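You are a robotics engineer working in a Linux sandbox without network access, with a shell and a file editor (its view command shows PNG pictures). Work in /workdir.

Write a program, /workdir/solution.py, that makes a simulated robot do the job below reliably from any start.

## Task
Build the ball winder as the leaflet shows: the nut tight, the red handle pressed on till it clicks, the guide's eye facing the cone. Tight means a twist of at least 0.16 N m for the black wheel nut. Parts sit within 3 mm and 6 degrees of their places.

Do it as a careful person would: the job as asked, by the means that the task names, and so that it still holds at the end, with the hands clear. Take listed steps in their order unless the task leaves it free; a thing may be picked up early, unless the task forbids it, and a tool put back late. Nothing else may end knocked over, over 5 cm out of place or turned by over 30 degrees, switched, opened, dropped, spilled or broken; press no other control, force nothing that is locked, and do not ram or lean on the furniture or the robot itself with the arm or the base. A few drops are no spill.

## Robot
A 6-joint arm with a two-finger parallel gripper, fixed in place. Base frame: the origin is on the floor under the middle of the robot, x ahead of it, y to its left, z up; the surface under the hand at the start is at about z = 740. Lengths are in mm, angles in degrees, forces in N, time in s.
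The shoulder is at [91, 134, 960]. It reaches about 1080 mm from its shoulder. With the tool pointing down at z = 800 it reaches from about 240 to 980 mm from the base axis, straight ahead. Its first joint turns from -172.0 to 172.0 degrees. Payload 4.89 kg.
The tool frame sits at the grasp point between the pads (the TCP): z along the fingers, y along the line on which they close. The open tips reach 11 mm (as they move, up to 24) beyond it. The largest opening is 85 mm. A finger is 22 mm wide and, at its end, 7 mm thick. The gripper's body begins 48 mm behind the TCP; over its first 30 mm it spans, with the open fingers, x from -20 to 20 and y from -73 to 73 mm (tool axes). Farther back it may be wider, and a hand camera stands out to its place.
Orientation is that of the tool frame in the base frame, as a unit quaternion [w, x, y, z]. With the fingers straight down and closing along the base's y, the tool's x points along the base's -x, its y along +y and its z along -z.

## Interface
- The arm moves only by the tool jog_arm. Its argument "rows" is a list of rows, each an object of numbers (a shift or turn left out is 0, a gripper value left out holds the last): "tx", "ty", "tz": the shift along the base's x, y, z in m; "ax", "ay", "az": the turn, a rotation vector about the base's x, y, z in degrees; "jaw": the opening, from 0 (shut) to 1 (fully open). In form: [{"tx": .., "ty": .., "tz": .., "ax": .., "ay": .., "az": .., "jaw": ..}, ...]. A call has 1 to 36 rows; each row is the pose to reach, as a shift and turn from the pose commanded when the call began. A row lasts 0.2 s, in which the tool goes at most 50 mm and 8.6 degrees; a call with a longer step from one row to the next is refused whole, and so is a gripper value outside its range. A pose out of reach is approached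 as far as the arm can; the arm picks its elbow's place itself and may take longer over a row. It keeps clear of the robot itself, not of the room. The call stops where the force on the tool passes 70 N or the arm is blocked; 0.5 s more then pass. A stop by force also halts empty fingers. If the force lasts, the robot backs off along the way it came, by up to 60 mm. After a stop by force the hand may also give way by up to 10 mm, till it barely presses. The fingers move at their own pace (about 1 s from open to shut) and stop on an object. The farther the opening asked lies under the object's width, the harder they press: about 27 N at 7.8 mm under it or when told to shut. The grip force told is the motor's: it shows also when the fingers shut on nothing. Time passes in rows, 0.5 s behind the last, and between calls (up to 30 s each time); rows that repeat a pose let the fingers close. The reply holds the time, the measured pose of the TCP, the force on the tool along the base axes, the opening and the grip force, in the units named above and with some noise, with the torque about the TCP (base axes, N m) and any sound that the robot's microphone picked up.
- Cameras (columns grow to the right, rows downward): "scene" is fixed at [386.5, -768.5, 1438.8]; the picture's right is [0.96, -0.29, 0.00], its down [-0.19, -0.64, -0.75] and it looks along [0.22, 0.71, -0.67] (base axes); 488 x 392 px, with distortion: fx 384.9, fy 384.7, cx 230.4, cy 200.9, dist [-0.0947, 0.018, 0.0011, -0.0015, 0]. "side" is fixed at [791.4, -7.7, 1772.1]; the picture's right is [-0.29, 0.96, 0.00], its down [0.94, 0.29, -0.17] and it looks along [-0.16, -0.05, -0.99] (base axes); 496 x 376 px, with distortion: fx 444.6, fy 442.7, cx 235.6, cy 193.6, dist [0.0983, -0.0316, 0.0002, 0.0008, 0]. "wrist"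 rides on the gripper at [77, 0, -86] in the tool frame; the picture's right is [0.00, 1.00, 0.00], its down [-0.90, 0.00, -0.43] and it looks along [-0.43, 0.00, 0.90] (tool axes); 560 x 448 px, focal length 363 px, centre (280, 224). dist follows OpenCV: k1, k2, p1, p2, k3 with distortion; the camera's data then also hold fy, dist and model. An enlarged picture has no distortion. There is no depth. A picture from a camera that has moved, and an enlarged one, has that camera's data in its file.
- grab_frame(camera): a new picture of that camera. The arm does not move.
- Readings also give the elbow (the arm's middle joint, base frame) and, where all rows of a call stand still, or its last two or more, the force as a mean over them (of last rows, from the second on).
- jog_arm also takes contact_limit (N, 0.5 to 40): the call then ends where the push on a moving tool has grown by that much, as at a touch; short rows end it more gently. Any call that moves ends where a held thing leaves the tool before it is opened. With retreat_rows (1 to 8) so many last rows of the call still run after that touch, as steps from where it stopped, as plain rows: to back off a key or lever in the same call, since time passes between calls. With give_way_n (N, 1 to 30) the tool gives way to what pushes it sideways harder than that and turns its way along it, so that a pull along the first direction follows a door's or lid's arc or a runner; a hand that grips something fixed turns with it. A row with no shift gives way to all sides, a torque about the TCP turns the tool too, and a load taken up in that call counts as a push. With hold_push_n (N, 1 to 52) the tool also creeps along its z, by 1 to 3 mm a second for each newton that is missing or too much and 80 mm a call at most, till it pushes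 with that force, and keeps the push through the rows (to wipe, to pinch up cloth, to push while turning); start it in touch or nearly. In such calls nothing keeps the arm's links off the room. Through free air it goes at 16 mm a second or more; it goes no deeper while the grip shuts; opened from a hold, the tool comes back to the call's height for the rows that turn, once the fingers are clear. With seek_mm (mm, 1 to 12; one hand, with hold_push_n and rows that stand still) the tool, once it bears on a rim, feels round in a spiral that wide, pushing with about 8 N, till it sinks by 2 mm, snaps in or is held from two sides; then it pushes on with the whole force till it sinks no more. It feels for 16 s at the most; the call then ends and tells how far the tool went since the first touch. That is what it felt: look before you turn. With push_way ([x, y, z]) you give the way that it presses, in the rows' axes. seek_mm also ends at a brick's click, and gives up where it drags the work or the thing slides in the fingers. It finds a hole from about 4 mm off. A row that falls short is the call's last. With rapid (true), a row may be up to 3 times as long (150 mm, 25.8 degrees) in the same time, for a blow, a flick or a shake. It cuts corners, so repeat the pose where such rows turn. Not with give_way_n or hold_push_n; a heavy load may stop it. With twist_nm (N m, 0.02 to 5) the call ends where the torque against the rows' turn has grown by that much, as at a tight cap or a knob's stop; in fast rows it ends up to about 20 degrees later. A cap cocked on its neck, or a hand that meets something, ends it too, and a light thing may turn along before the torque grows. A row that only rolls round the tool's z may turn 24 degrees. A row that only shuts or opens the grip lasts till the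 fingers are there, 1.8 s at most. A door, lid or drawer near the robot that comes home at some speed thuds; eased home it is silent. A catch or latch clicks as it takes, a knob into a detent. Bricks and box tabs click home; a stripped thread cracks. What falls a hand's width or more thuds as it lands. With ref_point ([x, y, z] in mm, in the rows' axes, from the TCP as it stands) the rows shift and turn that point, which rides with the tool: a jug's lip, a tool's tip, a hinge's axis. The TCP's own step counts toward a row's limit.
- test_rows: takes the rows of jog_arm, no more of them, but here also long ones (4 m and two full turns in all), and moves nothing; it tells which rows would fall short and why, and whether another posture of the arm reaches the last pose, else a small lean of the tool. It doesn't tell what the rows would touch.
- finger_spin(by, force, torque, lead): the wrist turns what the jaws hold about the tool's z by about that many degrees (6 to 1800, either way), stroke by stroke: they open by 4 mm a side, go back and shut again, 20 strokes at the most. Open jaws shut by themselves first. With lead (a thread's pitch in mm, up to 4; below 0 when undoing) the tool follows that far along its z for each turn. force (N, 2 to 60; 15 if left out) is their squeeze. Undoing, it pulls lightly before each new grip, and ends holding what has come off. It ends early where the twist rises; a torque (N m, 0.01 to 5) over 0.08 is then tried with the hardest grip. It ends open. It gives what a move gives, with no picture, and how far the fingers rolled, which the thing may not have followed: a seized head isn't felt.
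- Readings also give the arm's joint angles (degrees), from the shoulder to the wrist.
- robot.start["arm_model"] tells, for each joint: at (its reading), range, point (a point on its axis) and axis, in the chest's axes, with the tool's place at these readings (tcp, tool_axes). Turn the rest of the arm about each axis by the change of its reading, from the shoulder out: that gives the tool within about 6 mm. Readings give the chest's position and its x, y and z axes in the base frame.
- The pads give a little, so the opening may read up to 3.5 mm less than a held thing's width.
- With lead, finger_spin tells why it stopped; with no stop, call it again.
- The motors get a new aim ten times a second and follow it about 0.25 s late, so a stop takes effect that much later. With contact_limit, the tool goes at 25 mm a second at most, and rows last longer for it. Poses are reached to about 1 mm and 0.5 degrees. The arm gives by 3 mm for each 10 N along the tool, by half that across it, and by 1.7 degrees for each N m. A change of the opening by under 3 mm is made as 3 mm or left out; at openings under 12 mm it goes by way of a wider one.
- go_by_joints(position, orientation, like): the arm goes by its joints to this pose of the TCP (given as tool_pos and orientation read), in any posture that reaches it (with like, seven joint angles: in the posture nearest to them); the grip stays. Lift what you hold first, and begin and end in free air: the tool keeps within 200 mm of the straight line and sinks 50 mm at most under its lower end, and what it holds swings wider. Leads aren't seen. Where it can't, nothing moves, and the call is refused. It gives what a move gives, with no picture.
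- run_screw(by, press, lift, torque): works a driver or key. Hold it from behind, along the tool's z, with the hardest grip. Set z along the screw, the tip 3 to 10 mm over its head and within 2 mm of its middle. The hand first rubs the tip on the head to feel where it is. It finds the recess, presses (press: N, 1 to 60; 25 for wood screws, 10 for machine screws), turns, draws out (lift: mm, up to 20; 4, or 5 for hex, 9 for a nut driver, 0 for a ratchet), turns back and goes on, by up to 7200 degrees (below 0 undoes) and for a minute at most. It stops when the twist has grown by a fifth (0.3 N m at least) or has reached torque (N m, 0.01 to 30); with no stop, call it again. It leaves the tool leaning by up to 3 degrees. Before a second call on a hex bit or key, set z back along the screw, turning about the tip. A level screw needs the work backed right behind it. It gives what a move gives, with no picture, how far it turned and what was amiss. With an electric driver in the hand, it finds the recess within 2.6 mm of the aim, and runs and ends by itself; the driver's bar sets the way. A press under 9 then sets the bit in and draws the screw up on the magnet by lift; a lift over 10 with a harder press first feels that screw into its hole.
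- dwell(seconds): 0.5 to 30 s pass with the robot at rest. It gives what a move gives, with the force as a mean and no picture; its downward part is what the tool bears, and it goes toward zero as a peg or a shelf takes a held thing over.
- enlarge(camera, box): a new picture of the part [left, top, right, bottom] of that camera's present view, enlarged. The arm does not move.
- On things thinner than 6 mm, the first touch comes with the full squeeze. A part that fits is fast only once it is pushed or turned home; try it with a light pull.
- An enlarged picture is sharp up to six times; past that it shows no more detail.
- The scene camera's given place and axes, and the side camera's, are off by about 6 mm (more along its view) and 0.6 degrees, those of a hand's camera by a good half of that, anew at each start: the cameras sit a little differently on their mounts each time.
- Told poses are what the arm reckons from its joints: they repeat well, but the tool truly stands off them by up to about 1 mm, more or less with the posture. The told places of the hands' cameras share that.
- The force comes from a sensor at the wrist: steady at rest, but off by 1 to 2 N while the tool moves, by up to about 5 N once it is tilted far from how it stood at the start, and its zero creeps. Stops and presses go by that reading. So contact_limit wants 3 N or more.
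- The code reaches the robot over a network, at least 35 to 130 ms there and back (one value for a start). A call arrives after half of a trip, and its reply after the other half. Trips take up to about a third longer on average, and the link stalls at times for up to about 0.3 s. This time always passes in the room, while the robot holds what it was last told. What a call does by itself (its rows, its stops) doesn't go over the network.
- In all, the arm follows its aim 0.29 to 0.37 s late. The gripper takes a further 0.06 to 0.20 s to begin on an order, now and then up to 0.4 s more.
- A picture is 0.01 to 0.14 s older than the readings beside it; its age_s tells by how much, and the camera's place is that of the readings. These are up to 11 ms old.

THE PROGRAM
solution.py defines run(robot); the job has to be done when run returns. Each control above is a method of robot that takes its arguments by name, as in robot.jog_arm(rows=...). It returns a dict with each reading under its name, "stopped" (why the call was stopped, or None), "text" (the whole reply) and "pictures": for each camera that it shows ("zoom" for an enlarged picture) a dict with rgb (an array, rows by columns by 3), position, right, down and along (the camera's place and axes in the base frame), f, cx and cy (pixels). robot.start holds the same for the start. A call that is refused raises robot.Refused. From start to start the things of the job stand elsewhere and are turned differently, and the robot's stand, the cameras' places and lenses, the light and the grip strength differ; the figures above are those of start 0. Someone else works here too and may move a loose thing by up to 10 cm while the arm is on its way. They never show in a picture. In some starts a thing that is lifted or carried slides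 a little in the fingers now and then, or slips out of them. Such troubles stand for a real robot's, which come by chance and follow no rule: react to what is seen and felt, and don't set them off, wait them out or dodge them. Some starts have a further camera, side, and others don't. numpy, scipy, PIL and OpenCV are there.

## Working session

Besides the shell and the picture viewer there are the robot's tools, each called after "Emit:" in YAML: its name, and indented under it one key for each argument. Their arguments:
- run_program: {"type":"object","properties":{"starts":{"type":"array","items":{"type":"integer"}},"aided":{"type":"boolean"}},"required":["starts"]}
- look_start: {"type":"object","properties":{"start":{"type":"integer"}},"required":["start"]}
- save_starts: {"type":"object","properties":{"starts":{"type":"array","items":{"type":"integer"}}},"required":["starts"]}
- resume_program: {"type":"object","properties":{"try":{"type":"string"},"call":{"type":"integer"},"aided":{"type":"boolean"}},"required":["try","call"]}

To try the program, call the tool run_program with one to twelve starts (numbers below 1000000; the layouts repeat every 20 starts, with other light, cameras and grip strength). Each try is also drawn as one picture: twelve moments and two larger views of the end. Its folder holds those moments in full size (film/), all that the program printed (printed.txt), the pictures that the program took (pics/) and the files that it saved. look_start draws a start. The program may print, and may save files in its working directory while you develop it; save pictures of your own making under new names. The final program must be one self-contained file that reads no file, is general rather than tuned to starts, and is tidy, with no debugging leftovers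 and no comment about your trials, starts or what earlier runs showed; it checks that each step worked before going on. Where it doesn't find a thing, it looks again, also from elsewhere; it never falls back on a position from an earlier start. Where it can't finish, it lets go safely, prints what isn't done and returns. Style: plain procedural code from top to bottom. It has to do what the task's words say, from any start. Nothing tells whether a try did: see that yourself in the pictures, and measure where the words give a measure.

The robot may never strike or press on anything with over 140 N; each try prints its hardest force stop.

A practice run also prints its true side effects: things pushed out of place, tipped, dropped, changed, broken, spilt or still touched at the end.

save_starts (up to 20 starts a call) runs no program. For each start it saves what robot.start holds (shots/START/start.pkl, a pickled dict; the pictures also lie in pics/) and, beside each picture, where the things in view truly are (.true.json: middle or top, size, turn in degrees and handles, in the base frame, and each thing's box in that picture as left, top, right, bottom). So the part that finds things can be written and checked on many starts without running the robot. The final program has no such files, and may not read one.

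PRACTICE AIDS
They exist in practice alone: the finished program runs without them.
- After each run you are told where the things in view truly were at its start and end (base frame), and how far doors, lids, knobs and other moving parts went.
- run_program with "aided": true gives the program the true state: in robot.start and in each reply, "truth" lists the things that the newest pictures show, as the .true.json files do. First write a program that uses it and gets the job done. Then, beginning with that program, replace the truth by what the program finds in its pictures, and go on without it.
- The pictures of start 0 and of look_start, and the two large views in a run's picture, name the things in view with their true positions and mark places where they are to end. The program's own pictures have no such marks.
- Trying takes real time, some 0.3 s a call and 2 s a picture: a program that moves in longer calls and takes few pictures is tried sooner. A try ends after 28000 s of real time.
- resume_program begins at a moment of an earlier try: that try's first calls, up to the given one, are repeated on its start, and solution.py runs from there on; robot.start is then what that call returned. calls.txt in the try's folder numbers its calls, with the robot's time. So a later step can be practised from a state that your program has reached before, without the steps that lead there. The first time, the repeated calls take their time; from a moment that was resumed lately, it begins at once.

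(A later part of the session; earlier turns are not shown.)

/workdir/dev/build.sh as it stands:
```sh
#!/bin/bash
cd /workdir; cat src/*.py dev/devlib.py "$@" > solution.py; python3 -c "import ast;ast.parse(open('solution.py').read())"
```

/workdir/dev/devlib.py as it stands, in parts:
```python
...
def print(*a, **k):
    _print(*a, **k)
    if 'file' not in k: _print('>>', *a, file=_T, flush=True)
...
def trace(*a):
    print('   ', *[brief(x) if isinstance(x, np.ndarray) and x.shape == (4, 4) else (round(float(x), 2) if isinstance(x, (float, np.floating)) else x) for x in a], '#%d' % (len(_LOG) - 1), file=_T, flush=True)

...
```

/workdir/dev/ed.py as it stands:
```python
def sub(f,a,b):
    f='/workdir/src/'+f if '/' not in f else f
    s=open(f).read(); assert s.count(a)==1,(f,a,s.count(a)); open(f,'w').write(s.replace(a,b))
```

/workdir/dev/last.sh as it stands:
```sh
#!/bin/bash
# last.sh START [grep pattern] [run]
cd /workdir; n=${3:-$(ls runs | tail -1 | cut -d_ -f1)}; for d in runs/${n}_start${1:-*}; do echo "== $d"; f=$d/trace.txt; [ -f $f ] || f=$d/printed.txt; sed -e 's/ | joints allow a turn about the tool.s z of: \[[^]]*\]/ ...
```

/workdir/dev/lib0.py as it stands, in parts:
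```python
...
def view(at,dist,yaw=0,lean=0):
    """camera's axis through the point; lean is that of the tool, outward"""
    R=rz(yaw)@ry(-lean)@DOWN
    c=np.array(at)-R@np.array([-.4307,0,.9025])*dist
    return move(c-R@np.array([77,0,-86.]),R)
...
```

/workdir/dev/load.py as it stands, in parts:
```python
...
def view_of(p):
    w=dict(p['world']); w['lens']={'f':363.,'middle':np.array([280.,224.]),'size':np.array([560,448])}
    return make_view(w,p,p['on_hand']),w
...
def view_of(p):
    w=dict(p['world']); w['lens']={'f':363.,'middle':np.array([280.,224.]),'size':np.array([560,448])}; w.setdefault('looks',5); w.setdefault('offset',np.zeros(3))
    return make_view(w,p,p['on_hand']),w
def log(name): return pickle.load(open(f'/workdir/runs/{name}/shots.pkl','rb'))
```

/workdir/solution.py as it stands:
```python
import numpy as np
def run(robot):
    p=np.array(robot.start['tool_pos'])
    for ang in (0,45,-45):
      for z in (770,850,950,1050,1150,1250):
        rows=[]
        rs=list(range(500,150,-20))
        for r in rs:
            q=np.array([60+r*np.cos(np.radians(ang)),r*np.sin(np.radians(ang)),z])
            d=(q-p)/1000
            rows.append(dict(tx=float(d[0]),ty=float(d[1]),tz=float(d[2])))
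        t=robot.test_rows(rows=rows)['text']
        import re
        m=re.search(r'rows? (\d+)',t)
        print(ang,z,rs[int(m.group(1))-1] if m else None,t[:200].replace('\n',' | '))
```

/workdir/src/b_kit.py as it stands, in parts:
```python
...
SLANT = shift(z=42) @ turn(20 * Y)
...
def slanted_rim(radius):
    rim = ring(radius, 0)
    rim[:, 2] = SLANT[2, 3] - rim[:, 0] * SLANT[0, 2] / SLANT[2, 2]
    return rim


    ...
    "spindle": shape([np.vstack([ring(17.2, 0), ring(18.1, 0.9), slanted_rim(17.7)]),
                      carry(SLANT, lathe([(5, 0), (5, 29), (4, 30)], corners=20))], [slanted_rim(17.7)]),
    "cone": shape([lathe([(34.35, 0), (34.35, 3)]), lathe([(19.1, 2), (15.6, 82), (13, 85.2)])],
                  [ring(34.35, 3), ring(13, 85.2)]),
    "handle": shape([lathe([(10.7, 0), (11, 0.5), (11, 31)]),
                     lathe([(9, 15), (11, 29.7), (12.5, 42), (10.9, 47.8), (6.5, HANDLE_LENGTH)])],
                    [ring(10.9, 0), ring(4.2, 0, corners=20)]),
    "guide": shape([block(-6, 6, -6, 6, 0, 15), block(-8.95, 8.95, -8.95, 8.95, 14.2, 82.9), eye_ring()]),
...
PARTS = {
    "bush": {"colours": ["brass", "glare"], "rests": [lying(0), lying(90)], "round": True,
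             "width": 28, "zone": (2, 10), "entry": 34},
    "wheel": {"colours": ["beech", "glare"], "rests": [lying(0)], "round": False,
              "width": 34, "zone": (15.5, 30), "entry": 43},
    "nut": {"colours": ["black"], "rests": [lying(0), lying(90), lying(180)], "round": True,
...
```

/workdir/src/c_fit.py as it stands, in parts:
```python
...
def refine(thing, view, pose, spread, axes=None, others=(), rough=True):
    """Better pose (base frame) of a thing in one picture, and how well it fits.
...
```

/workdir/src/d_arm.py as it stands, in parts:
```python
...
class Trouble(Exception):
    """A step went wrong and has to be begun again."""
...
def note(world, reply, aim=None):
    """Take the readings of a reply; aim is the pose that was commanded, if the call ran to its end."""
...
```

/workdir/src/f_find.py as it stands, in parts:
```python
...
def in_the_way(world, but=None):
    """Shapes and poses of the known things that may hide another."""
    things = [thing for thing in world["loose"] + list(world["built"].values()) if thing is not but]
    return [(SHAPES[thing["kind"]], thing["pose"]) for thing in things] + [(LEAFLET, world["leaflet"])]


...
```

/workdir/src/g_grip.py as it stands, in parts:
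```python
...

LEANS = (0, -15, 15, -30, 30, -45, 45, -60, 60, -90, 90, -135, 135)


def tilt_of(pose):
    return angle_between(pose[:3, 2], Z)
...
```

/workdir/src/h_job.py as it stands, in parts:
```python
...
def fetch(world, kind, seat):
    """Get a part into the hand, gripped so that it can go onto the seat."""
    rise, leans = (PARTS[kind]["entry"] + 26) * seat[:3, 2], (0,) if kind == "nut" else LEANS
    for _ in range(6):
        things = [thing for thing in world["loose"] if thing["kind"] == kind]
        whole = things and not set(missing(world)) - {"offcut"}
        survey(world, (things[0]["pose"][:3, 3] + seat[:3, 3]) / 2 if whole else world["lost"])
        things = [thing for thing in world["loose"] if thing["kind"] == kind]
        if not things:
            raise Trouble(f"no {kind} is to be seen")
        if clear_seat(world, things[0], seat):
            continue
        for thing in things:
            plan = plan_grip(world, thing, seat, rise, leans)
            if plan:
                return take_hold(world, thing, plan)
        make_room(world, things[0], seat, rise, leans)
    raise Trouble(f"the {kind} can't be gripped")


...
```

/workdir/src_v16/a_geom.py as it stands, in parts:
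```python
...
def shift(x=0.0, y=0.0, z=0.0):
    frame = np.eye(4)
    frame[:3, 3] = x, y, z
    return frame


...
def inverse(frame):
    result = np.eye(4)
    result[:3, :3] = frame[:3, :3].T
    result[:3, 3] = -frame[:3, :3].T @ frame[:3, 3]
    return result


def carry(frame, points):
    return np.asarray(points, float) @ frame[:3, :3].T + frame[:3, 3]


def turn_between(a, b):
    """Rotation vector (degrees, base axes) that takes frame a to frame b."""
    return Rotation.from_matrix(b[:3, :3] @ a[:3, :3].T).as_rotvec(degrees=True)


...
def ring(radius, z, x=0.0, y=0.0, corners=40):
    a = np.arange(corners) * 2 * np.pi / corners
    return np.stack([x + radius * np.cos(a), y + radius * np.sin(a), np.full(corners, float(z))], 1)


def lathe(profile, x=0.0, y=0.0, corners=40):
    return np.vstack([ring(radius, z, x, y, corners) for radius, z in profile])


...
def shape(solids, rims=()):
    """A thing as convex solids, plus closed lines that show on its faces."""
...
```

View /workdir/pics/m.png

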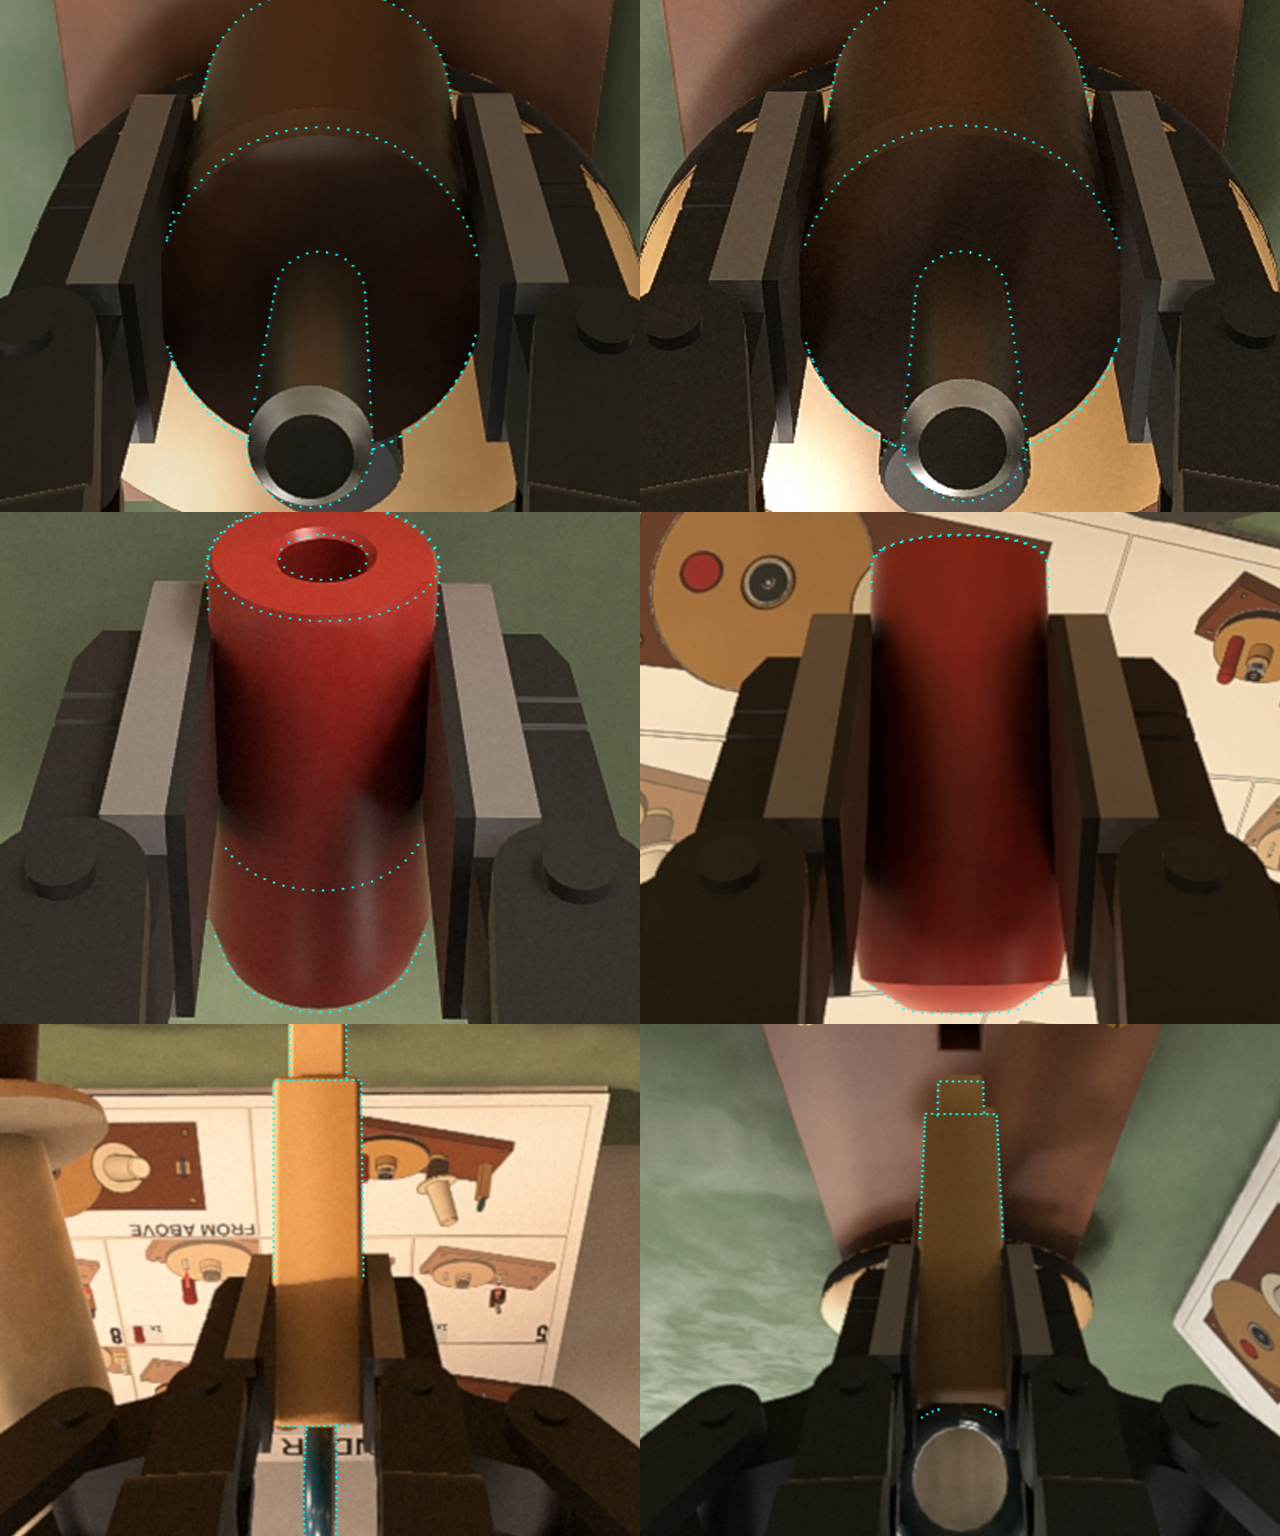

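```bash
cd /workdir; cat > dev/t_hand2.py <<'E'
exec(open('/workdir/dev/load.py').read())
import os
def cases(kind):
    out=[]
    for r in sorted(os.listdir('/workdir/runs')):
        if 15<=int(r[:3])<=16 and r!='015_start5':
            L=log(r); out+=[view_of(p) for k,p in enumerate(L) if p['tag'].startswith('check_grip/lower') and p['world']['held']['kind']==kind][:1]
    return out
def ev(V,thing,name):
  out=[]
  for v,w in V:
    held=w['held']
    pose, axes = w["tool"] @ held["grip"], w["tool"] @ shift(z=15)
    others = in_the_way(w) + [(BOARD, w["board"])]
    q0=refine(thing,v,pose,(.25,.3,.25,.2,.2,.2),axes,others,rough=False)[1]
    p,q=refine(thing,v,pose,(4,.15,4,.2,5,.2),axes,others)
    d=inverse(axes)@p@inverse(pose)@axes
    e=inverse(pose)@p
    out.append([q0,q,np.hypot(*e[:2,3]),e[2,3],turn_between(np.eye(4),d)[1]])
  out=np.array(out); print(name,np.median(out,0),out.std(0), 'minq',out[:,0].min().round(2))
V=cases('spindle'); ev(V,SHAPES['spindle'],'old')
for r,a,b,c in ((17.7,28.5,30,3.5),(17.3,28.5,30,3.5),(17.3,28.2,29.7,3.5),(17.0,28.0,29.5,3.5)):
    ev(V,shape([np.vstack([ring(17.2, 0), ring(18.1, 0.9), slanted_rim(17.7)]),carry(SLANT, lathe([(5, 0), (5, a), (c, b)], corners=20))], [slanted_rim(r),carry(SLANT,ring(c,b,corners=20)),carry(SLANT,ring(5,a,corners=20))]),(r,a,b,c))
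V=cases('handle'); ev(V,SHAPES['handle'],'old')
for prof in ([(9, 15), (11, 29.7), (12.5, 42), (10.9, 47.8), (6.5, 50.8)],[(9, 15), (11, 29.7), (12.5, 42), (11.5, 47), (6.5, 50.5)],[(9, 15), (11, 30), (12.3, 40),(12.3, 45), (7, 50.5)]):
    ev(V,shape([lathe([(10.5, 0), (11, 0.5), (11, 30)]),lathe(prof)],[ring(10.5, 0), ring(4.7, 0, corners=20)]),prof)
E
python3 dev/t_hand2.py
```

```text
old [ 0.82  0.89  0.39 -1.07  0.55] [0.07 0.06 0.18 0.23 0.26] minq 0.72
(17.7, 28.5, 30, 3.5) [ 0.85  0.91  0.2  -0.73  0.49] [0.05 0.05 0.16 0.26 0.26] minq 0.76
(17.3, 28.5, 30, 3.5) [ 0.87  0.87  0.16 -0.34  0.08] [0.05 0.04 0.13 0.26 0.18] minq 0.78
(17.3, 28.2, 29.7, 3.5) [ 0.86  0.85  0.17 -0.14  0.18] [0.04 0.05 0.1  0.25 0.14] minq 0.78
(17.0, 28.0, 29.5, 3.5) [ 0.78  0.8   0.34  0.65 -0.25] [0.04 0.03 0.15 0.49 0.13] minq 0.7
old [ 0.99  1.    0.67  0.22 -0.34] [0.07 0.06 0.59 0.29 1.01] minq 0.79
[(9, 15), (11, 29.7), (12.5, 42), (10.9, 47.8), (6.5, 50.8)] [1.   1.   0.36 0.18 0.1 ] [0.07 0.06 0.64 0.29 0.85] minq 0.79
[(9, 15), (11, 29.7), (12.5, 42), (11.5, 47), (6.5, 50.5)] [ 0.99  1.    0.5   0.42 -0.19] [0.07 0.07 0.6  0.55 0.72] minq 0.79
[(9, 15), (11, 30), (12.3, 40), (12.3, 45), (7, 50.5)] [ 0.91  0.91  0.35  0.5  -0.71] [0.08 0.07 0.49 0.64 0.89] minq 0.7
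```

```bash
cd /workdir; python3 - <<'E'
exec(open('dev/ed.py').read())
sub('b_kit.py','''                      carry(SLANT, lathe([(5, 0), (5, 29), (4, 30)], corners=20))], [slanted_rim(17.7)]),''','''                      carry(SLANT, lathe([(5, 0), (5, 28.3), (3.5, 29.8)], corners=20))],
                     [slanted_rim(17.3), carry(SLANT, ring(5, 28.3, corners=20)), carry(SLANT, ring(3.5, 29.8, corners=20))]),''')
sub('b_kit.py','''lathe([(10.7, 0), (11, 0.5), (11, 31)])''','''lathe([(10.5, 0), (11, 0.5), (11, 30)])''')
sub('b_kit.py','''[ring(10.9, 0), ring(4.2, 0, corners=20)]''','''[ring(10.5, 0), ring(4.7, 0, corners=20)]''')
sub('h_job.py','''    rise, leans = (PARTS[kind]["entry"] + 26) * seat[:3, 2], (0,) if kind == "nut" else LEANS
''','''    rise, leans = (PARTS[kind]["entry"] + 26) * seat[:3, 2], FITTING_LEANS.get(kind, LEANS)
''')
sub('g_grip.py','''LEANS = (0, -15, 15, -30, 30, -45, 45, -60, 60, -90, 90, -135, 135)
''','''LEANS = (0, -15, 15, -30, 30, -45, 45, -60, 60, -90, 90, -135, 135)
# The nut is turned about the tool's axis, and the handle's side has to be in the camera's view.
FITTING_LEANS = {"nut": (0,), "handle": (0, -15, -30, -45, -60, -90, 90)}
''')
E
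cat > dev/drops.py <<'E'
# practice only: open the fingers once at a random point of each carry
import inspect
_follow = follow
_dropped = []
_rng = None
DROP_P = 0.7
def follow(world, poses, **options):
    global _rng
    if _rng is None: _rng = np.random.default_rng(int(world['robot'].start['pictures']['wrist']['rgb'].sum()))
    st = [f.function for f in inspect.stack()[1:3]]
    if st == ['travel', 'lower_onto'] and len(world['done']) not in _dropped:
        _dropped.append(len(world['done']))
        if _rng.random() < DROP_P:
            k = int(_rng.integers(max(3, len(poses) // 3), len(poses)))
            _follow(world, poses[:k])
            held = world['held']
            trace('FORCED', held['kind'], inverse(world['board']) @ world['tool'] @ held['grip'])
            rows = [dict(row(world['aim'], p), jaw=(PARTS[held['kind']]['width'] + 12) / 85) for p in (poses[k:k + 4] + [poses[-1]] * 0)]
            world['held'] = None
            note(world, world['robot'].jog_arm(rows=rows))
            world['lost'] = np.append(world['tool'][:2, 3], world['bench'])
            raise Trouble('forced drop of ' + held['kind'])
    return _follow(world, poses, **options)
E
dev/build.sh
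```

```text
(no output)
```

Emit:
run_program:
  starts: [4,5,19]

```text
start 4: the program ran to its end; ended at 618 s after 203 calls; force stops 0; side effects: none; picture: runs/018_start4/film.png
truly, at the start (base frame, mm): brass bush middle [990.0, 364.0, 745.0], turned -145.0 degrees; brass bush middle [651.0, 79.0, 745.0], turned 3.0 degrees; drive wheel middle [910.0, -320.0, 758.0], turned 157.0 degrees; slanted spindle head middle [774.0, 349.0, 776.0], turned -82.0 degrees; winding cone middle [739.0, 264.0, 783.0], turned -83.0 degrees; yarn guide middle [544.0, -335.0, 796.0], turned 32.0 degrees; black wheel nut middle [534.0, 8.0, 747.0], turned -105.0 degrees; red crank handle middle [697.0, -15.0, 752.0], turned -43.0 degrees; drilled offcut middle [744.0, -355.0, 751.0], turned -90.0 degrees
truly, at the end (base frame, mm): brass bush middle [784.0, -20.0, 763.0], turned -171.0 degrees; brass bush middle [784.0, 69.0, 763.0], turned 3.0 degrees; drive wheel middle [784.0, -20.0, 786.0], turned -89.0 degrees; slanted spindle head middle [784.0, 69.0, 804.0], turned -90.0 degrees; winding cone middle [784.0, 84.0, 850.0], turned -99.0 degrees; yarn guide middle [784.0, 152.0, 800.0], turned -90.0 degrees; black wheel nut middle [784.0, -20.0, 806.0], turned -80.0 degrees; red crank handle middle [785.0, -62.0, 808.0], turned 110.0 degrees; ball winder leaflet middle [1033.0, 53.0, 873.0], turned -86.0 degrees
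Trying again: the bush is not where it was.
The ball winder is built.

start 5: the program ran to its end; ended at 613 s after 215 calls; force stops 0; side effects: none; picture: runs/018_start5/film.png
truly, at the start (base frame, mm): brass bush middle [848.0, 269.0, 745.0], turned -91.0 degrees; brass bush middle [711.0, 391.0, 745.0], turned -90.0 degrees; drive wheel middle [988.0, -253.0, 758.0], turned -106.0 degrees; slanted spindle head middle [670.0, 131.0, 776.0], turned 153.0 degrees; winding cone middle [643.0, 24.0, 783.0], turned 149.0 degrees; yarn guide middle [748.0, -186.0, 796.0], turned -45.0 degrees; black wheel nut middle [575.0, -385.0, 747.0], turned 90.0 degrees; red crank handle middle [611.0, -95.0, 752.0], turned -33.0 degrees
truly, at the end (base frame, mm): brass bush middle [784.0, 68.0, 763.0], turned -105.0 degrees; brass bush middle [784.0, -20.0, 763.0], turned -120.0 degrees; drive wheel middle [784.0, -20.0, 786.0], turned -89.0 degrees; slanted spindle head middle [784.0, 68.0, 804.0], turned -90.0 degrees; winding cone middle [784.0, 84.0, 850.0], turned 172.0 degrees; yarn guide middle [784.0, 152.0, 800.0], turned -90.0 degrees; black wheel nut middle [784.0, -20.0, 806.0], turned 131.0 degrees; red crank handle middle [785.0, -62.0, 808.0], turned -163.0 degrees; ball winder leaflet middle [1062.0, 92.0, 873.0], turned -92.0 degrees
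The ball winder is built.

start 19: the program ran to its end; ended at 631 s after 219 calls; force stops 0; side effects: none; picture: runs/018_start19/film.png
truly, at the start (base frame, mm): brass bush middle [920.0, 341.0, 745.0], turned -103.0 degrees; brass bush middle [672.0, -66.0, 745.0], turned 35.0 degrees; drive wheel middle [839.0, -255.0, 758.0], turned -89.0 degrees; slanted spindle head middle [707.0, 160.0, 776.0], turned 8.0 degrees; winding cone middle [849.0, 206.0, 783.0], turned 163.0 degrees; yarn guide middle [758.0, -106.0, 796.0], turned -22.0 degrees; black wheel nut middle [837.0, -483.0, 747.0], turned 68.0 degrees; red crank handle middle [717.0, -283.0, 752.0], turned 52.0 degrees
truly, at the end (base frame, mm): brass bush middle [834.0, -70.0, 763.0], turned -133.0 degrees; brass bush middle [834.0, 19.0, 763.0], turned 35.0 degrees; drive wheel middle [834.0, -70.0, 786.0], turned -89.0 degrees; slanted spindle head middle [834.0, 19.0, 804.0], turned -91.0 degrees; winding cone middle [834.0, 34.0, 850.0], turned 164.0 degrees; yarn guide middle [834.0, 102.0, 800.0], turned -90.0 degrees; black wheel nut middle [834.0, -70.0, 806.0], turned 99.0 degrees; red crank handle middle [835.0, -112.0, 808.0], turned -148.0 degrees; ball winder leaflet middle [1098.0, -28.0, 873.0], turned -81.0 degrees
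The ball winder is built.
```

```bash
cd /workdir; dev/last.sh '*' 'PLAN|examined (spindle|cone|handle)|located|seek|misfit (spi|cone|han)' | cut -c1-130 | grep -v "misfit spindle's"| awk 'NR<=75'; dev/build.sh dev/drops.py
```

```text
== runs/018_start19
 examined cone 0.82 0.8 [849.18 208.38 740.00 | yaw 0.0 tilt 0.0>18] #10
 examined spindle 0.65 0.81 [706.94 162.20 740.00 | yaw -171.4 tilt 0.0>-132] #11
 examined handle 0.78 0.9 [733.09 -260.48 751.03 | yaw -127.9 tilt 88.0>-128] #18
 PLAN bush 43 0 0 [671.44 -63.81 765.53 | yaw 165.0 tilt 180.0>-26] #26
 PLAN bush 43 -330 -15 [921.76 343.10 767.73 | yaw -165.0 tilt 165.0>15] #30
 PLAN guide 33 0 -30 [748.85 -100.23 814.82 | yaw 157.0 tilt 150.0>-23] #35
 PLAN wheel 49 0 0 [837.14 -253.49 778.51 | yaw 151.3 tilt 180.0>-78] #39
 PLAN nut 43 150 -15 [838.03 -482.49 769.73 | yaw 135.0 tilt 165.0>-45] #45
 PLAN nut 43 -180 0 [574.30 87.33 767.53 | yaw 174.6 tilt 180.0>177] #49
 PLAN spindle 51 0 0 [706.94 162.20 777.83 | yaw -171.4 tilt 180.0>48] #53
 misfit spindle -0.28 0.2 [0.20 -0.07 -0.28 | yaw 0.2 tilt 0.0>-89] 0.7 #56
 PLAN cone 50 -270 15 [847.10 208.38 795.14 | yaw 180.0 tilt 165.0>-180] #57
 misfit cone -0.18 -0.55 [-0.03 0.14 -0.20 | yaw -0.5 tilt 0.2>-90] 0.98 #60
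 PLAN handle 37 -120 -45 [713.88 -285.17 767.49 | yaw 52.1 tilt 137.0>52] #61
 misfit handle -0.06 1.37 [-0.22 1.02 -0.06 | yaw 1.4 tilt 0.0>-22] 1.0 #64
 PLAN guide 33 0 -30 [584.34 -51.46 814.82 | yaw 173.7 tilt 150.0>-6] #65
 misfit handle -0.01 1.79 [-0.38 1.29 -0.01 | yaw 1.8 tilt 0.0>-25] 0.98 #69
 misfit cone -0.68 -1.26 [0.83 -0.19 -0.42 | yaw -1.2 tilt 0.4>-91] 0.89 #70
== runs/018_start4
 examined cone 0.81 0.81 [738.87 264.04 740.00 | yaw -0.0 tilt 0.0>51] #8
 examined handle 0.7 0.88 [715.30 -32.69 751.03 | yaw 136.5 tilt 88.0>136] #9
 examined spindle 0.69 0.83 [774.06 348.45 740.00 | yaw 97.4 tilt 0.0>-172] #13
 PLAN bush 43 0 0 [651.07 78.65 765.72 | yaw -180.0 tilt 180.0>38] #27
 PLAN bush 43 -330 -30 [987.35 363.18 768.08 | yaw -165.0 tilt 150.0>15] #31
 PLAN bush 43 -330 0 [910.92 329.57 765.72 | yaw -165.0 tilt 180.0>-118] #34
 PLAN wheel 49 0 0 [910.17 -320.28 778.70 | yaw 97.4 tilt 180.0>47] #38
 PLAN nut 43 0 0 [534.68 7.49 767.72 | yaw 165.0 tilt 180.0>-92] #42
 PLAN spindle 51 0 0 [774.06 348.45 778.02 | yaw -82.6 tilt 180.0>8] #46
 misfit spindle 0.5 -0.45 [0.05 -0.41 0.50 | yaw -0.5 tilt 0.0>-57] 0.87 #49
 PLAN cone 50 -255 -15 [740.88 264.57 795.33 | yaw -165.0 tilt 165.0>15] #50
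 misfit cone -0.06 -0.56 [-0.09 -0.48 -0.10 | yaw -0.5 tilt 0.2>-90] 0.95 #53
 examined handle 0.75 0.99 [681.46 -58.20 751.25 | yaw 110.6 tilt 88.0>111] #57
 PLAN handle 37 -120 -45 [670.45 -28.93 767.68 | yaw -69.4 tilt 137.0>-69] #57
 misfit handle 0.02 2.13 [-0.20 1.59 0.02 | yaw 2.1 tilt 0.0>-7] 1.0 #60
 PLAN guide 33 -180 -30 [536.50 -340.34 815.01 | yaw -149.3 tilt 150.0>31] #61
 misfit handle -0.04 1.75 [-0.27 1.27 -0.04 | yaw 1.7 tilt 0.0>-25] 1.0 #65
 misfit cone -0.71 -0.79 [0.46 -0.20 -0.59 | yaw -0.7 tilt 0.3>-90] 0.96 #66
== runs/018_start5
 examined cone 0.65 0.88 [644.04 22.00 740.00 | yaw 0.0 tilt 0.0>69] #11
 examined spindle 0.77 0.74 [670.82 130.00 740.00 | yaw -26.6 tilt 0.0>-39] #12
 examined handle 0.84 0.84 [633.55 -109.38 751.03 | yaw 148.5 tilt 88.0>149] #13
 PLAN bush 43 15 0 [848.80 268.32 764.80 | yaw -165.0 tilt 180.0>-119] #30
 PLAN bush 43 -330 0 [711.47 389.85 764.80 | yaw -165.0 tilt 180.0>-76] #34
 PLAN wheel 49 0 -15 [991.72 -252.56 779.99 | yaw -165.6 tilt 165.0>14] #38
 PLAN nut 43 -30 0 [576.87 -386.58 766.80 | yaw 135.0 tilt 180.0>20] #42
 PLAN spindle 51 0 0 [670.82 130.00 777.10 | yaw 153.4 tilt 180.0>141] #46
 misfit spindle 0.38 -0.6 [-0.17 -0.06 0.38 | yaw -0.6 tilt 0.0>1] 0.87 #49
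 PLAN cone 50 75 -15 [646.05 21.46 794.40 | yaw 165.0 tilt 165.0>-15] #50
 seek [-0.86 -0.89 0.61 | yaw -0.1 tilt 0.1>-146] F: [1.0, -0.2, 1.7] | mean force: [1.48, 1.27, 6.46] | the tool went since the f
 misfit cone 0.98 -3.73 [0.02 -0.85 1.04 | yaw -3.5 tilt 1.3>-92] 0.93 #54
 PLAN cone 50 75 15 [785.05 84.47 862.74 | yaw -111.2 tilt 145.3>-100] #54
 misfit cone 0.14 0.16 [-0.48 -0.55 -0.03 | yaw 0.1 tilt 0.1>90] 1.0 #56
 PLAN handle 37 0 90 [618.64 -100.26 765.74 | yaw 148.5 tilt 178.0>149] #58
 PLAN handle 37 -120 -60 [562.19 49.90 767.93 | yaw 6.5 tilt 152.0>6] #62
 misfit handle 0.13 0.72 [-0.62 0.54 0.13 | yaw 0.7 tilt 0.0>152] 1.0 #65
 PLAN guide 33 0 -30 [742.81 -181.42 814.08 | yaw 135.8 tilt 150.0>-44] #66
 misfit handle -0.0 1.2 [-0.58 0.88 -0.00 | yaw 1.2 tilt 0.0>140] 1.0 #70
 misfit cone -0.12 0.26 [0.55 -0.51 0.08 | yaw 0.2 tilt 0.1>90] 0.94 #71
```

Emit:
run_program:
  starts: [0,1,2,3,6,7]

```text
start 0: the program ran to its end; ended at 1594 s after 512 calls; force stops 0; side effects: none; picture: runs/019_start0/film.png
truly, at the start (base frame, mm): brass bush middle [578.0, 59.0, 745.0], turned 63.0 degrees; brass bush middle [583.0, -23.0, 745.0], turned -66.0 degrees; drive wheel middle [716.0, -284.0, 758.0], turned -77.0 degrees; slanted spindle head middle [692.0, 194.0, 776.0], turned 133.0 degrees; winding cone middle [774.0, 204.0, 783.0], turned -100.0 degrees; yarn guide middle [565.0, -362.0, 796.0], turned 37.0 degrees; black wheel nut middle [545.0, -132.0, 747.0], turned -123.0 degrees; red crank handle middle [509.0, -428.0, 752.0], turned -106.0 degrees; ball winder leaflet middle [991.0, -3.0, 873.0], turned -85.0 degrees
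truly, at the end (base frame, mm): brass bush middle [734.0, -120.0, 763.0], turned 63.0 degrees; brass bush middle [734.0, -31.0, 763.0], turned -66.0 degrees; drive wheel middle [734.0, -120.0, 786.0], turned -90.0 degrees; slanted spindle head middle [762.0, 118.0, 758.0], turned -97.0 degrees; winding cone middle [474.0, -4.0, 783.0], turned -131.0 degrees; yarn guide middle [565.0, -362.0, 796.0], turned 37.0 degrees; black wheel nut middle [734.0, -120.0, 806.0], turned -110.0 degrees; red crank handle middle [509.0, -428.0, 752.0], turned -106.0 degrees
Trying again: the bush has slipped out of the fingers.
Trying again: forced drop of nut.
Trying again: forced drop of spindle.
Trying again: the cone is not where it was.
Trying again: there is no way to grip the spindle.
Trying again: there is no way to grip the spindle.
Trying again: there is no way to grip the spindle.
Trying again: there is no way to grip the spindle.
Trying again: there is no way to grip the spindle.
Trying again: there is no way to grip the spindle.
Trying again: there is no way to grip the spindle.
Trying again: there is no way to grip the spindle.
Trying again: there is no way to grip the spindle.
Trying again: there is no way to grip the spindle.
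Not done: spindle, cone, handle, guide.

start 1: the program ran to its end; ended at 3543 s after 1666 calls; force stops 0; side effects: none; picture: runs/019_start1/film.png
truly, at the start (base frame, mm): brass bush middle [875.0, 392.0, 745.0], turned -157.0 degrees; brass bush middle [667.0, 80.0, 745.0], turned 178.0 degrees; drive wheel middle [958.0, -354.0, 758.0], turned 90.0 degrees; slanted spindle head middle [869.0, -11.0, 776.0], turned 95.0 degrees; winding cone middle [730.0, 213.0, 783.0], turned -38.0 degrees; yarn guide middle [807.0, -213.0, 796.0], turned 82.0 degrees; black wheel nut middle [623.0, -150.0, 747.0], turned -155.0 degrees; red crank handle middle [571.0, -73.0, 752.0], turned -114.0 degrees
truly, at the end (base frame, mm): brass bush middle [784.0, -70.0, 763.0], turned 133.0 degrees; brass bush middle [784.0, 19.0, 763.0], turned 163.0 degrees; drive wheel middle [784.0, -70.0, 786.0], turned -89.0 degrees; slanted spindle head middle [869.0, -11.0, 776.0], turned 95.0 degrees; winding cone middle [730.0, 213.0, 783.0], turned -38.0 degrees; yarn guide middle [807.0, -213.0, 796.0], turned 82.0 degrees; black wheel nut middle [623.0, -150.0, 747.0], turned -155.0 degrees; red crank handle middle [571.0, -73.0, 752.0], turned -114.0 degrees
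Trying again: forced drop of bush.
Trying again: forced drop of wheel.
Trying again: no wheel is to be seen.
Trying again: no wheel is to be seen.
Trying again: no wheel is to be seen.
Trying again: no wheel is to be seen.
Trying again: no wheel is to be seen.
Trying again: no wheel is to be seen.
Trying again: no wheel is to be seen.
Trying again: no wheel is to be seen.
Trying again: no wheel is to be seen.
Trying again: no wheel is to be seen.
Trying again: no wheel is to be seen.
Trying again: no wheel is to be seen.
Not done: wheel, nut, spindle, cone, handle, guide.

start 2: the program ran to its end; ended at 1517 s after 477 calls; force stops 0; side effects: none; picture: runs/019_start2/film.png
truly, at the start (base frame, mm): brass bush middle [891.0, 267.0, 745.0], turned 134.0 degrees; brass bush middle [932.0, 194.0, 745.0], turned 111.0 degrees; drive wheel middle [803.0, -230.0, 758.0], turned -11.0 degrees; slanted spindle head middle [698.0, 153.0, 776.0], turned 169.0 degrees; winding cone middle [715.0, 265.0, 783.0], turned 89.0 degrees; yarn guide middle [965.0, -250.0, 796.0], turned -150.0 degrees; black wheel nut middle [653.0, 39.0, 747.0], turned 108.0 degrees; red crank handle middle [609.0, -269.0, 752.0], turned -120.0 degrees
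truly, at the end (base frame, mm): brass bush middle [834.0, 69.0, 763.0], turned 119.0 degrees; brass bush middle [834.0, -20.0, 763.0], turned 96.0 degrees; drive wheel middle [834.0, -20.0, 786.0], turned -90.0 degrees; slanted spindle head middle [799.0, 171.0, 776.0], turned 161.0 degrees; winding cone middle [715.0, 265.0, 783.0], turned 89.0 degrees; yarn guide middle [593.0, -84.0, 796.0], turned 170.0 degrees; black wheel nut middle [834.0, -20.0, 806.0], turned 108.0 degrees; red crank handle middle [609.0, -269.0, 752.0], turned -120.0 degrees
Trying again: forced drop of wheel.
Trying again: the spindle is not where it was.
Trying again: forced drop of spindle.
Trying again: there is no way to grip the spindle.
Trying again: there is no way to grip the spindle.
Trying again: there is no way to grip the spindle.
Trying again: there is no way to grip the spindle.
Trying again: there is no way to grip the spindle.
Trying again: there is no way to grip the spindle.
Trying again: there is no way to grip the spindle.
Trying again: there is no way to grip the spindle.
Trying again: there is no way to grip the spindle.
Trying again: there is no way to grip the spindle.
Trying again: there is no way to grip the spindle.
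Not done: spindle, cone, handle, guide.

start 3: the program ran to its end; ended at 3886 s after 1765 calls; force stops 0; side effects: none; picture: runs/019_start3/film.png
truly, at the start (base frame, mm): brass bush middle [654.0, 379.0, 745.0], turned -135.0 degrees; brass bush middle [843.0, 306.0, 745.0], turned -118.0 degrees; drive wheel middle [832.0, -241.0, 758.0], turned 78.0 degrees; slanted spindle head middle [513.0, 106.0, 776.0], turned 140.0 degrees; winding cone middle [679.0, 491.0, 783.0], turned -40.0 degrees; yarn guide middle [601.0, -207.0, 796.0], turned -179.0 degrees; black wheel nut middle [603.0, 58.0, 747.0], turned 32.0 degrees; red crank handle middle [551.0, -19.0, 752.0], turned -128.0 degrees; drilled offcut middle [694.0, -305.0, 751.0], turned -90.0 degrees
truly, at the end (base frame, mm): brass bush middle [734.0, 30.0, 763.0], turned -159.0 degrees; brass bush middle [734.0, 119.0, 763.0], turned -138.0 degrees; drive wheel middle [756.0, -63.0, 775.0], turned -142.0 degrees; slanted spindle head middle [513.0, 106.0, 776.0], turned 140.0 degrees; winding cone middle [679.0, 491.0, 783.0], turned -40.0 degrees; yarn guide middle [601.0, -207.0, 796.0], turned -179.0 degrees; black wheel nut middle [603.0, 58.0, 747.0], turned 32.0 degrees; red crank handle middle [551.0, -19.0, 752.0], turned -128.0 degrees
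Trying again: forced drop of bush.
Trying again: the bush is not where it was.
Trying again: forced drop of wheel.
Trying again: no wheel is to be seen.
Trying again: no wheel is to be seen.
Trying again: no wheel is to be seen.
Trying again: no wheel is to be seen.
Trying again: no wheel is to be seen.
Trying again: no wheel is to be seen.
Trying again: no wheel is to be seen.
Trying again: no wheel is to be seen.
Trying again: no wheel is to be seen.
Trying again: no wheel is to be seen.
Trying again: no wheel is to be seen.
Not done: wheel, nut, spindle, cone, handle, guide.

start 6: the program ran to its end; ended at 11246 s after 3690 calls; force stops 0; side effects: none; picture: runs/019_start6/film.png
truly, at the start (base frame, mm): brass bush middle [461.0, 138.0, 745.0], turned 83.0 degrees; brass bush middle [616.0, 149.0, 745.0], turned -92.0 degrees; drive wheel middle [784.0, -401.0, 758.0], turned -1.0 degrees; slanted spindle head middle [907.0, 252.0, 776.0], turned 156.0 degrees; winding cone middle [727.0, 164.0, 783.0], turned 50.0 degrees; yarn guide middle [475.0, -82.0, 796.0], turned 118.0 degrees; black wheel nut middle [446.0, -420.0, 747.0], turned 25.0 degrees; red crank handle middle [703.0, -271.0, 752.0], turned -166.0 degrees; drilled offcut middle [644.0, -455.0, 751.0], turned -90.0 degrees; ball winder leaflet middle [939.0, -43.0, 873.0], turned -96.0 degrees
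truly, at the end (base frame, mm): brass bush middle [684.0, -31.0, 763.0], turned 64.0 degrees; brass bush middle [684.0, -120.0, 763.0], turned -127.0 degrees; drive wheel middle [684.0, -120.0, 786.0], turned -90.0 degrees; slanted spindle head middle [671.0, 211.0, 758.0], turned 171.0 degrees; winding cone middle [727.0, 164.0, 783.0], turned 50.0 degrees; yarn guide middle [475.0, -82.0, 796.0], turned 118.0 degrees; black wheel nut middle [684.0, -120.0, 806.0], turned 55.0 degrees; red crank handle middle [684.0, -221.0, 752.0], turned -84.0 degrees
Trying again: forced drop of bush.
Trying again: forced drop of wheel.
Trying again: forced drop of spindle.
Trying again: the spindle is not where it was.
Trying again: no spindle is to be seen.
Trying again: the spindle is not where it was.
Trying again: the spindle is not where it was.
Trying again: the spindle is not where it was.
Trying again: the spindle is not where it was.
Trying again: no spindle is to be seen.
Trying again: no spindle is to be seen.
Trying again: the spindle is not where it was.
Trying again: the spindle is not where it was.
Trying again: the spindle is not where it was.
Not done: spindle, cone, handle, guide.

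start 7: the program ran to its end; ended at 7338 s after 2361 calls; force stops 0; side effects: none; picture: runs/019_start7/film.png
truly, at the start (base frame, mm): brass bush middle [570.0, -131.0, 745.0], turned 84.0 degrees; brass bush middle [534.0, 171.0, 745.0], turned 24.0 degrees; drive wheel middle [912.0, -372.0, 758.0], turned 9.0 degrees; slanted spindle head middle [494.0, -77.0, 776.0], turned 150.0 degrees; winding cone middle [767.0, 272.0, 783.0], turned 26.0 degrees; yarn guide middle [640.0, -261.0, 796.0], turned 55.0 degrees; black wheel nut middle [587.0, -323.0, 747.0], turned 13.0 degrees; red crank handle middle [528.0, -276.0, 752.0], turned 171.0 degrees; drilled offcut middle [644.0, -455.0, 751.0], turned -90.0 degrees
truly, at the end (base frame, mm): brass bush middle [684.0, -32.0, 763.0], turned 99.0 degrees; brass bush middle [684.0, -120.0, 763.0], turned -8.0 degrees; drive wheel middle [684.0, -120.0, 786.0], turned -90.0 degrees; slanted spindle head middle [684.0, -32.0, 804.0], turned -90.0 degrees; winding cone middle [684.0, -17.0, 850.0], turned -112.0 degrees; yarn guide middle [553.0, 2.0, 752.0], turned 159.0 degrees; black wheel nut middle [684.0, -120.0, 806.0], turned 38.0 degrees; red crank handle middle [684.0, -162.0, 808.0], turned -117.0 degrees; ball winder leaflet middle [974.0, 9.0, 873.0], turned -89.0 degrees
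Trying again: forced drop of bush.
Trying again: forced drop of wheel.
Trying again: the spindle is not where it was.
Trying again: forced drop of spindle.
Trying again: no spindle is to be seen.
Trying again: no spindle is to be seen.
Trying again: no spindle is to be seen.
Trying again: no spindle is to be seen.
Trying again: no spindle is to be seen.
Trying again: no spindle is to be seen.
Trying again: no spindle is to be seen.
Trying again: forced drop of cone.
Trying again: forced drop of handle.
Trying again: forced drop of guide.
Not done: guide.
```

```bash
cd /workdir; for s in 0 2; do dev/last.sh $s 'FORCED|located|>>|examined (spi)|PLAN|drag|SLIP' | sed -n '/FORCED spindle/,$p' | cut -c1-170 | head -14; done;  for s in 1 3; do dev/last.sh $s 'FORCED|located|>>|examined|PLAN|drag|SLIP' | sed -n '/FORCED wheel/,$p' | cut -c1-170 | head -12; done
```

```text
 FORCED spindle [-30.02 193.48 18.00 | yaw -8.0 tilt 0.2>105] #52
>> Trying again: forced drop of spindle.
 examined spindle 0.69 0.62 [727.66 122.04 758.70 | yaw 22.3 tilt 90.0>-5] #54
 examined spindle 0.67 0.61 [727.75 121.99 758.70 | yaw 20.1 tilt 90.0>-5] #55
 examined spindle 0.45 0.6 [727.88 122.01 758.70 | yaw 20.6 tilt 90.0>-5] #56
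 located spindle 4 [762.49 119.9 758.7 ] [760.60 115.19 774.79 | yaw -94.5 tilt 161.6>129] 0.2 #60
 located spindle 4 [739.98 119.4 758.7 ] [760.52 115.31 774.66 | yaw -63.3 tilt 162.9>125] 0.22 #64
 located spindle 4 [740.24 107.65 776.7 ] [758.46 113.71 774.67 | yaw 101.3 tilt 159.7>95] 0.2 #68
 examined spindle 0.54 0.73 [727.95 122.25 758.70 | yaw 67.1 tilt 90.0>-5] #70
 examined spindle 0.39 0.26 [793.23 -49.59 776.70 | yaw -100.2 tilt 90.0>170] #71
 located spindle 4 [766.22 120.61 758.7 ] [760.55 114.97 775.87 | yaw -87.4 tilt 160.1>132] 0.21 #75
 located spindle 4 [761.24 -33.5 799.7 ] [786.74 -56.49 743.74 | yaw -128.9 tilt 59.4>168] 0.18 #79
 examined spindle 0.69 0.68 [728.48 121.62 758.70 | yaw 106.9 tilt 90.0>-5] #81
 examined spindle 0.45 0.23 [752.07 -42.01 776.70 | yaw 71.5 tilt 90.0>-18] #82
 FORCED spindle [-65.58 82.98 39.80 | yaw 54.9 tilt 0.2>164] #86
>> Trying again: forced drop of spindle.
 examined spindle 0.46 0.51 [791.73 138.12 777.15 | yaw -14.3 tilt 90.0>76] #88
 examined spindle 0.44 0.5 [791.78 138.13 777.15 | yaw -14.2 tilt 90.0>76] #89
 examined spindle 0.41 0.19 [843.48 58.71 777.15 | yaw 74.6 tilt 90.0>-15] #90
 located spindle 4 [788.44 150.14 777.15] [789.98 151.89 782.12 | yaw -100.6 tilt 164.1>28] 0.32 #94
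 located spindle 4 [813.58 159.37 777.15] [792.84 158.16 782.30 | yaw -15.9 tilt 174.3>-42] 0.26 #98
 located spindle 4 [855.55 57.77 777.15] [883.69 45.67 744.28 | yaw -126.0 tilt 58.5>169] 0.21 #102
 examined spindle 0.41 0.19 [810.55 84.92 777.15 | yaw 3.3 tilt 90.0>-87] #104
 examined spindle 0.3 0.45 [792.67 137.84 777.15 | yaw -13.6 tilt 90.0>76] #105
 located spindle 4 [800.5 53.18 777.15] [795.84 65.20 785.87 | yaw 13.5 tilt 159.5>-25] 0.14 #109
 located spindle 4 [799.51 135.09 777.15] [794.64 163.13 781.89 | yaw 93.5 tilt 163.9>-84] 0.27 #113
 examined spindle 0.45 0.48 [803.49 181.33 777.15 | yaw 34.3 tilt 90.0>-110] #115
 examined spindle 0.44 0.42 [821.03 161.92 777.15 | yaw 160.2 tilt 90.0>160] #116
 FORCED wheel [-0.10 -55.30 113.80 | yaw -90.1 tilt 0.1>61] #38
>> Trying again: forced drop of wheel.
 examined wheel 0.55 0.29 [782.21 -71.39 758.59 | yaw -88.5 tilt 0.0>105] #40
 located wheel 4 [782.9 -70.65 776.39] [751.88 -95.80 731.43 | yaw -48.2 tilt 98.0>20] 0.2 #44
 examined wheel 0.57 0.29 [782.22 -72.21 758.59 | yaw -87.7 tilt 0.0>137] #46
 located wheel 4 [783.1 -71.37 776.39] [765.82 -76.58 738.54 | yaw 111.6 tilt 82.2>-159] 0.11 #50
 examined wheel 0.6 0.3 [779.72 -72.27 758.59 | yaw -86.5 tilt 0.0>-90] #52
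 located wheel 4 [781.17 -72.16 776.39] [777.43 -91.82 736.51 | yaw -48.0 tilt 78.7>-142] 0.11 #56
 examined wheel 0.66 0.38 [789.87 -71.03 758.59 | yaw -90.5 tilt 0.0>-31] #59
 located wheel 4 [789.19 -70.73 776.39] [762.69 -103.25 733.15 | yaw 105.3 tilt 97.9>40] 0.13 #63
 examined wheel 0.59 0.32 [777.37 -66.25 758.59 | yaw -85.5 tilt 0.0>-90] #72
 located wheel 4 [779.59 -63.88 776.39] [776.04 -88.21 733.91 | yaw -101.9 tilt 109.5>-132] 0.14 #76
 FORCED wheel [23.03 -116.96 61.30 | yaw -134.8 tilt 0.5>119] #48
>> Trying again: forced drop of wheel.
 examined wheel 0.65 0.31 [752.85 -61.13 740.20 | yaw -138.3 tilt 0.0>21] #50
 located wheel 4 [754.25 -60.19 758. ] [756.48 -57.15 752.56 | yaw -152.5 tilt 136.9>82] 0.22 #54
 examined wheel 0.63 0.19 [754.16 -64.74 740.20 | yaw -140.8 tilt 0.0>38] #56
 located wheel 4 [755.06 -63.08 758. ] [756.19 -57.10 752.27 | yaw -154.7 tilt 136.2>81] 0.22 #60
 examined wheel 0.61 0.2 [750.36 -64.90 740.20 | yaw -136.5 tilt 0.0>-54] #62
 located wheel 4 [752.21 -63.71 758. ] [756.23 -59.83 755.33 | yaw -150.7 tilt 134.6>86] 0.19 #66
 examined wheel 0.41 0.23 [755.10 -59.31 740.20 | yaw -141.8 tilt 0.0>177] #68
 located wheel 4 [755.49 -58.39 758. ] [754.48 -61.13 761.23 | yaw -149.5 tilt 147.1>79] 0.24 #72
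 examined wheel 0.61 0.26 [751.79 -56.33 740.20 | yaw -125.8 tilt 0.0>-78] #75
 located wheel 4 [754.58 -57. 776. ] [754.89 -52.96 750.88 | yaw -150.1 tilt 118.2>93] 0.16 #79
```

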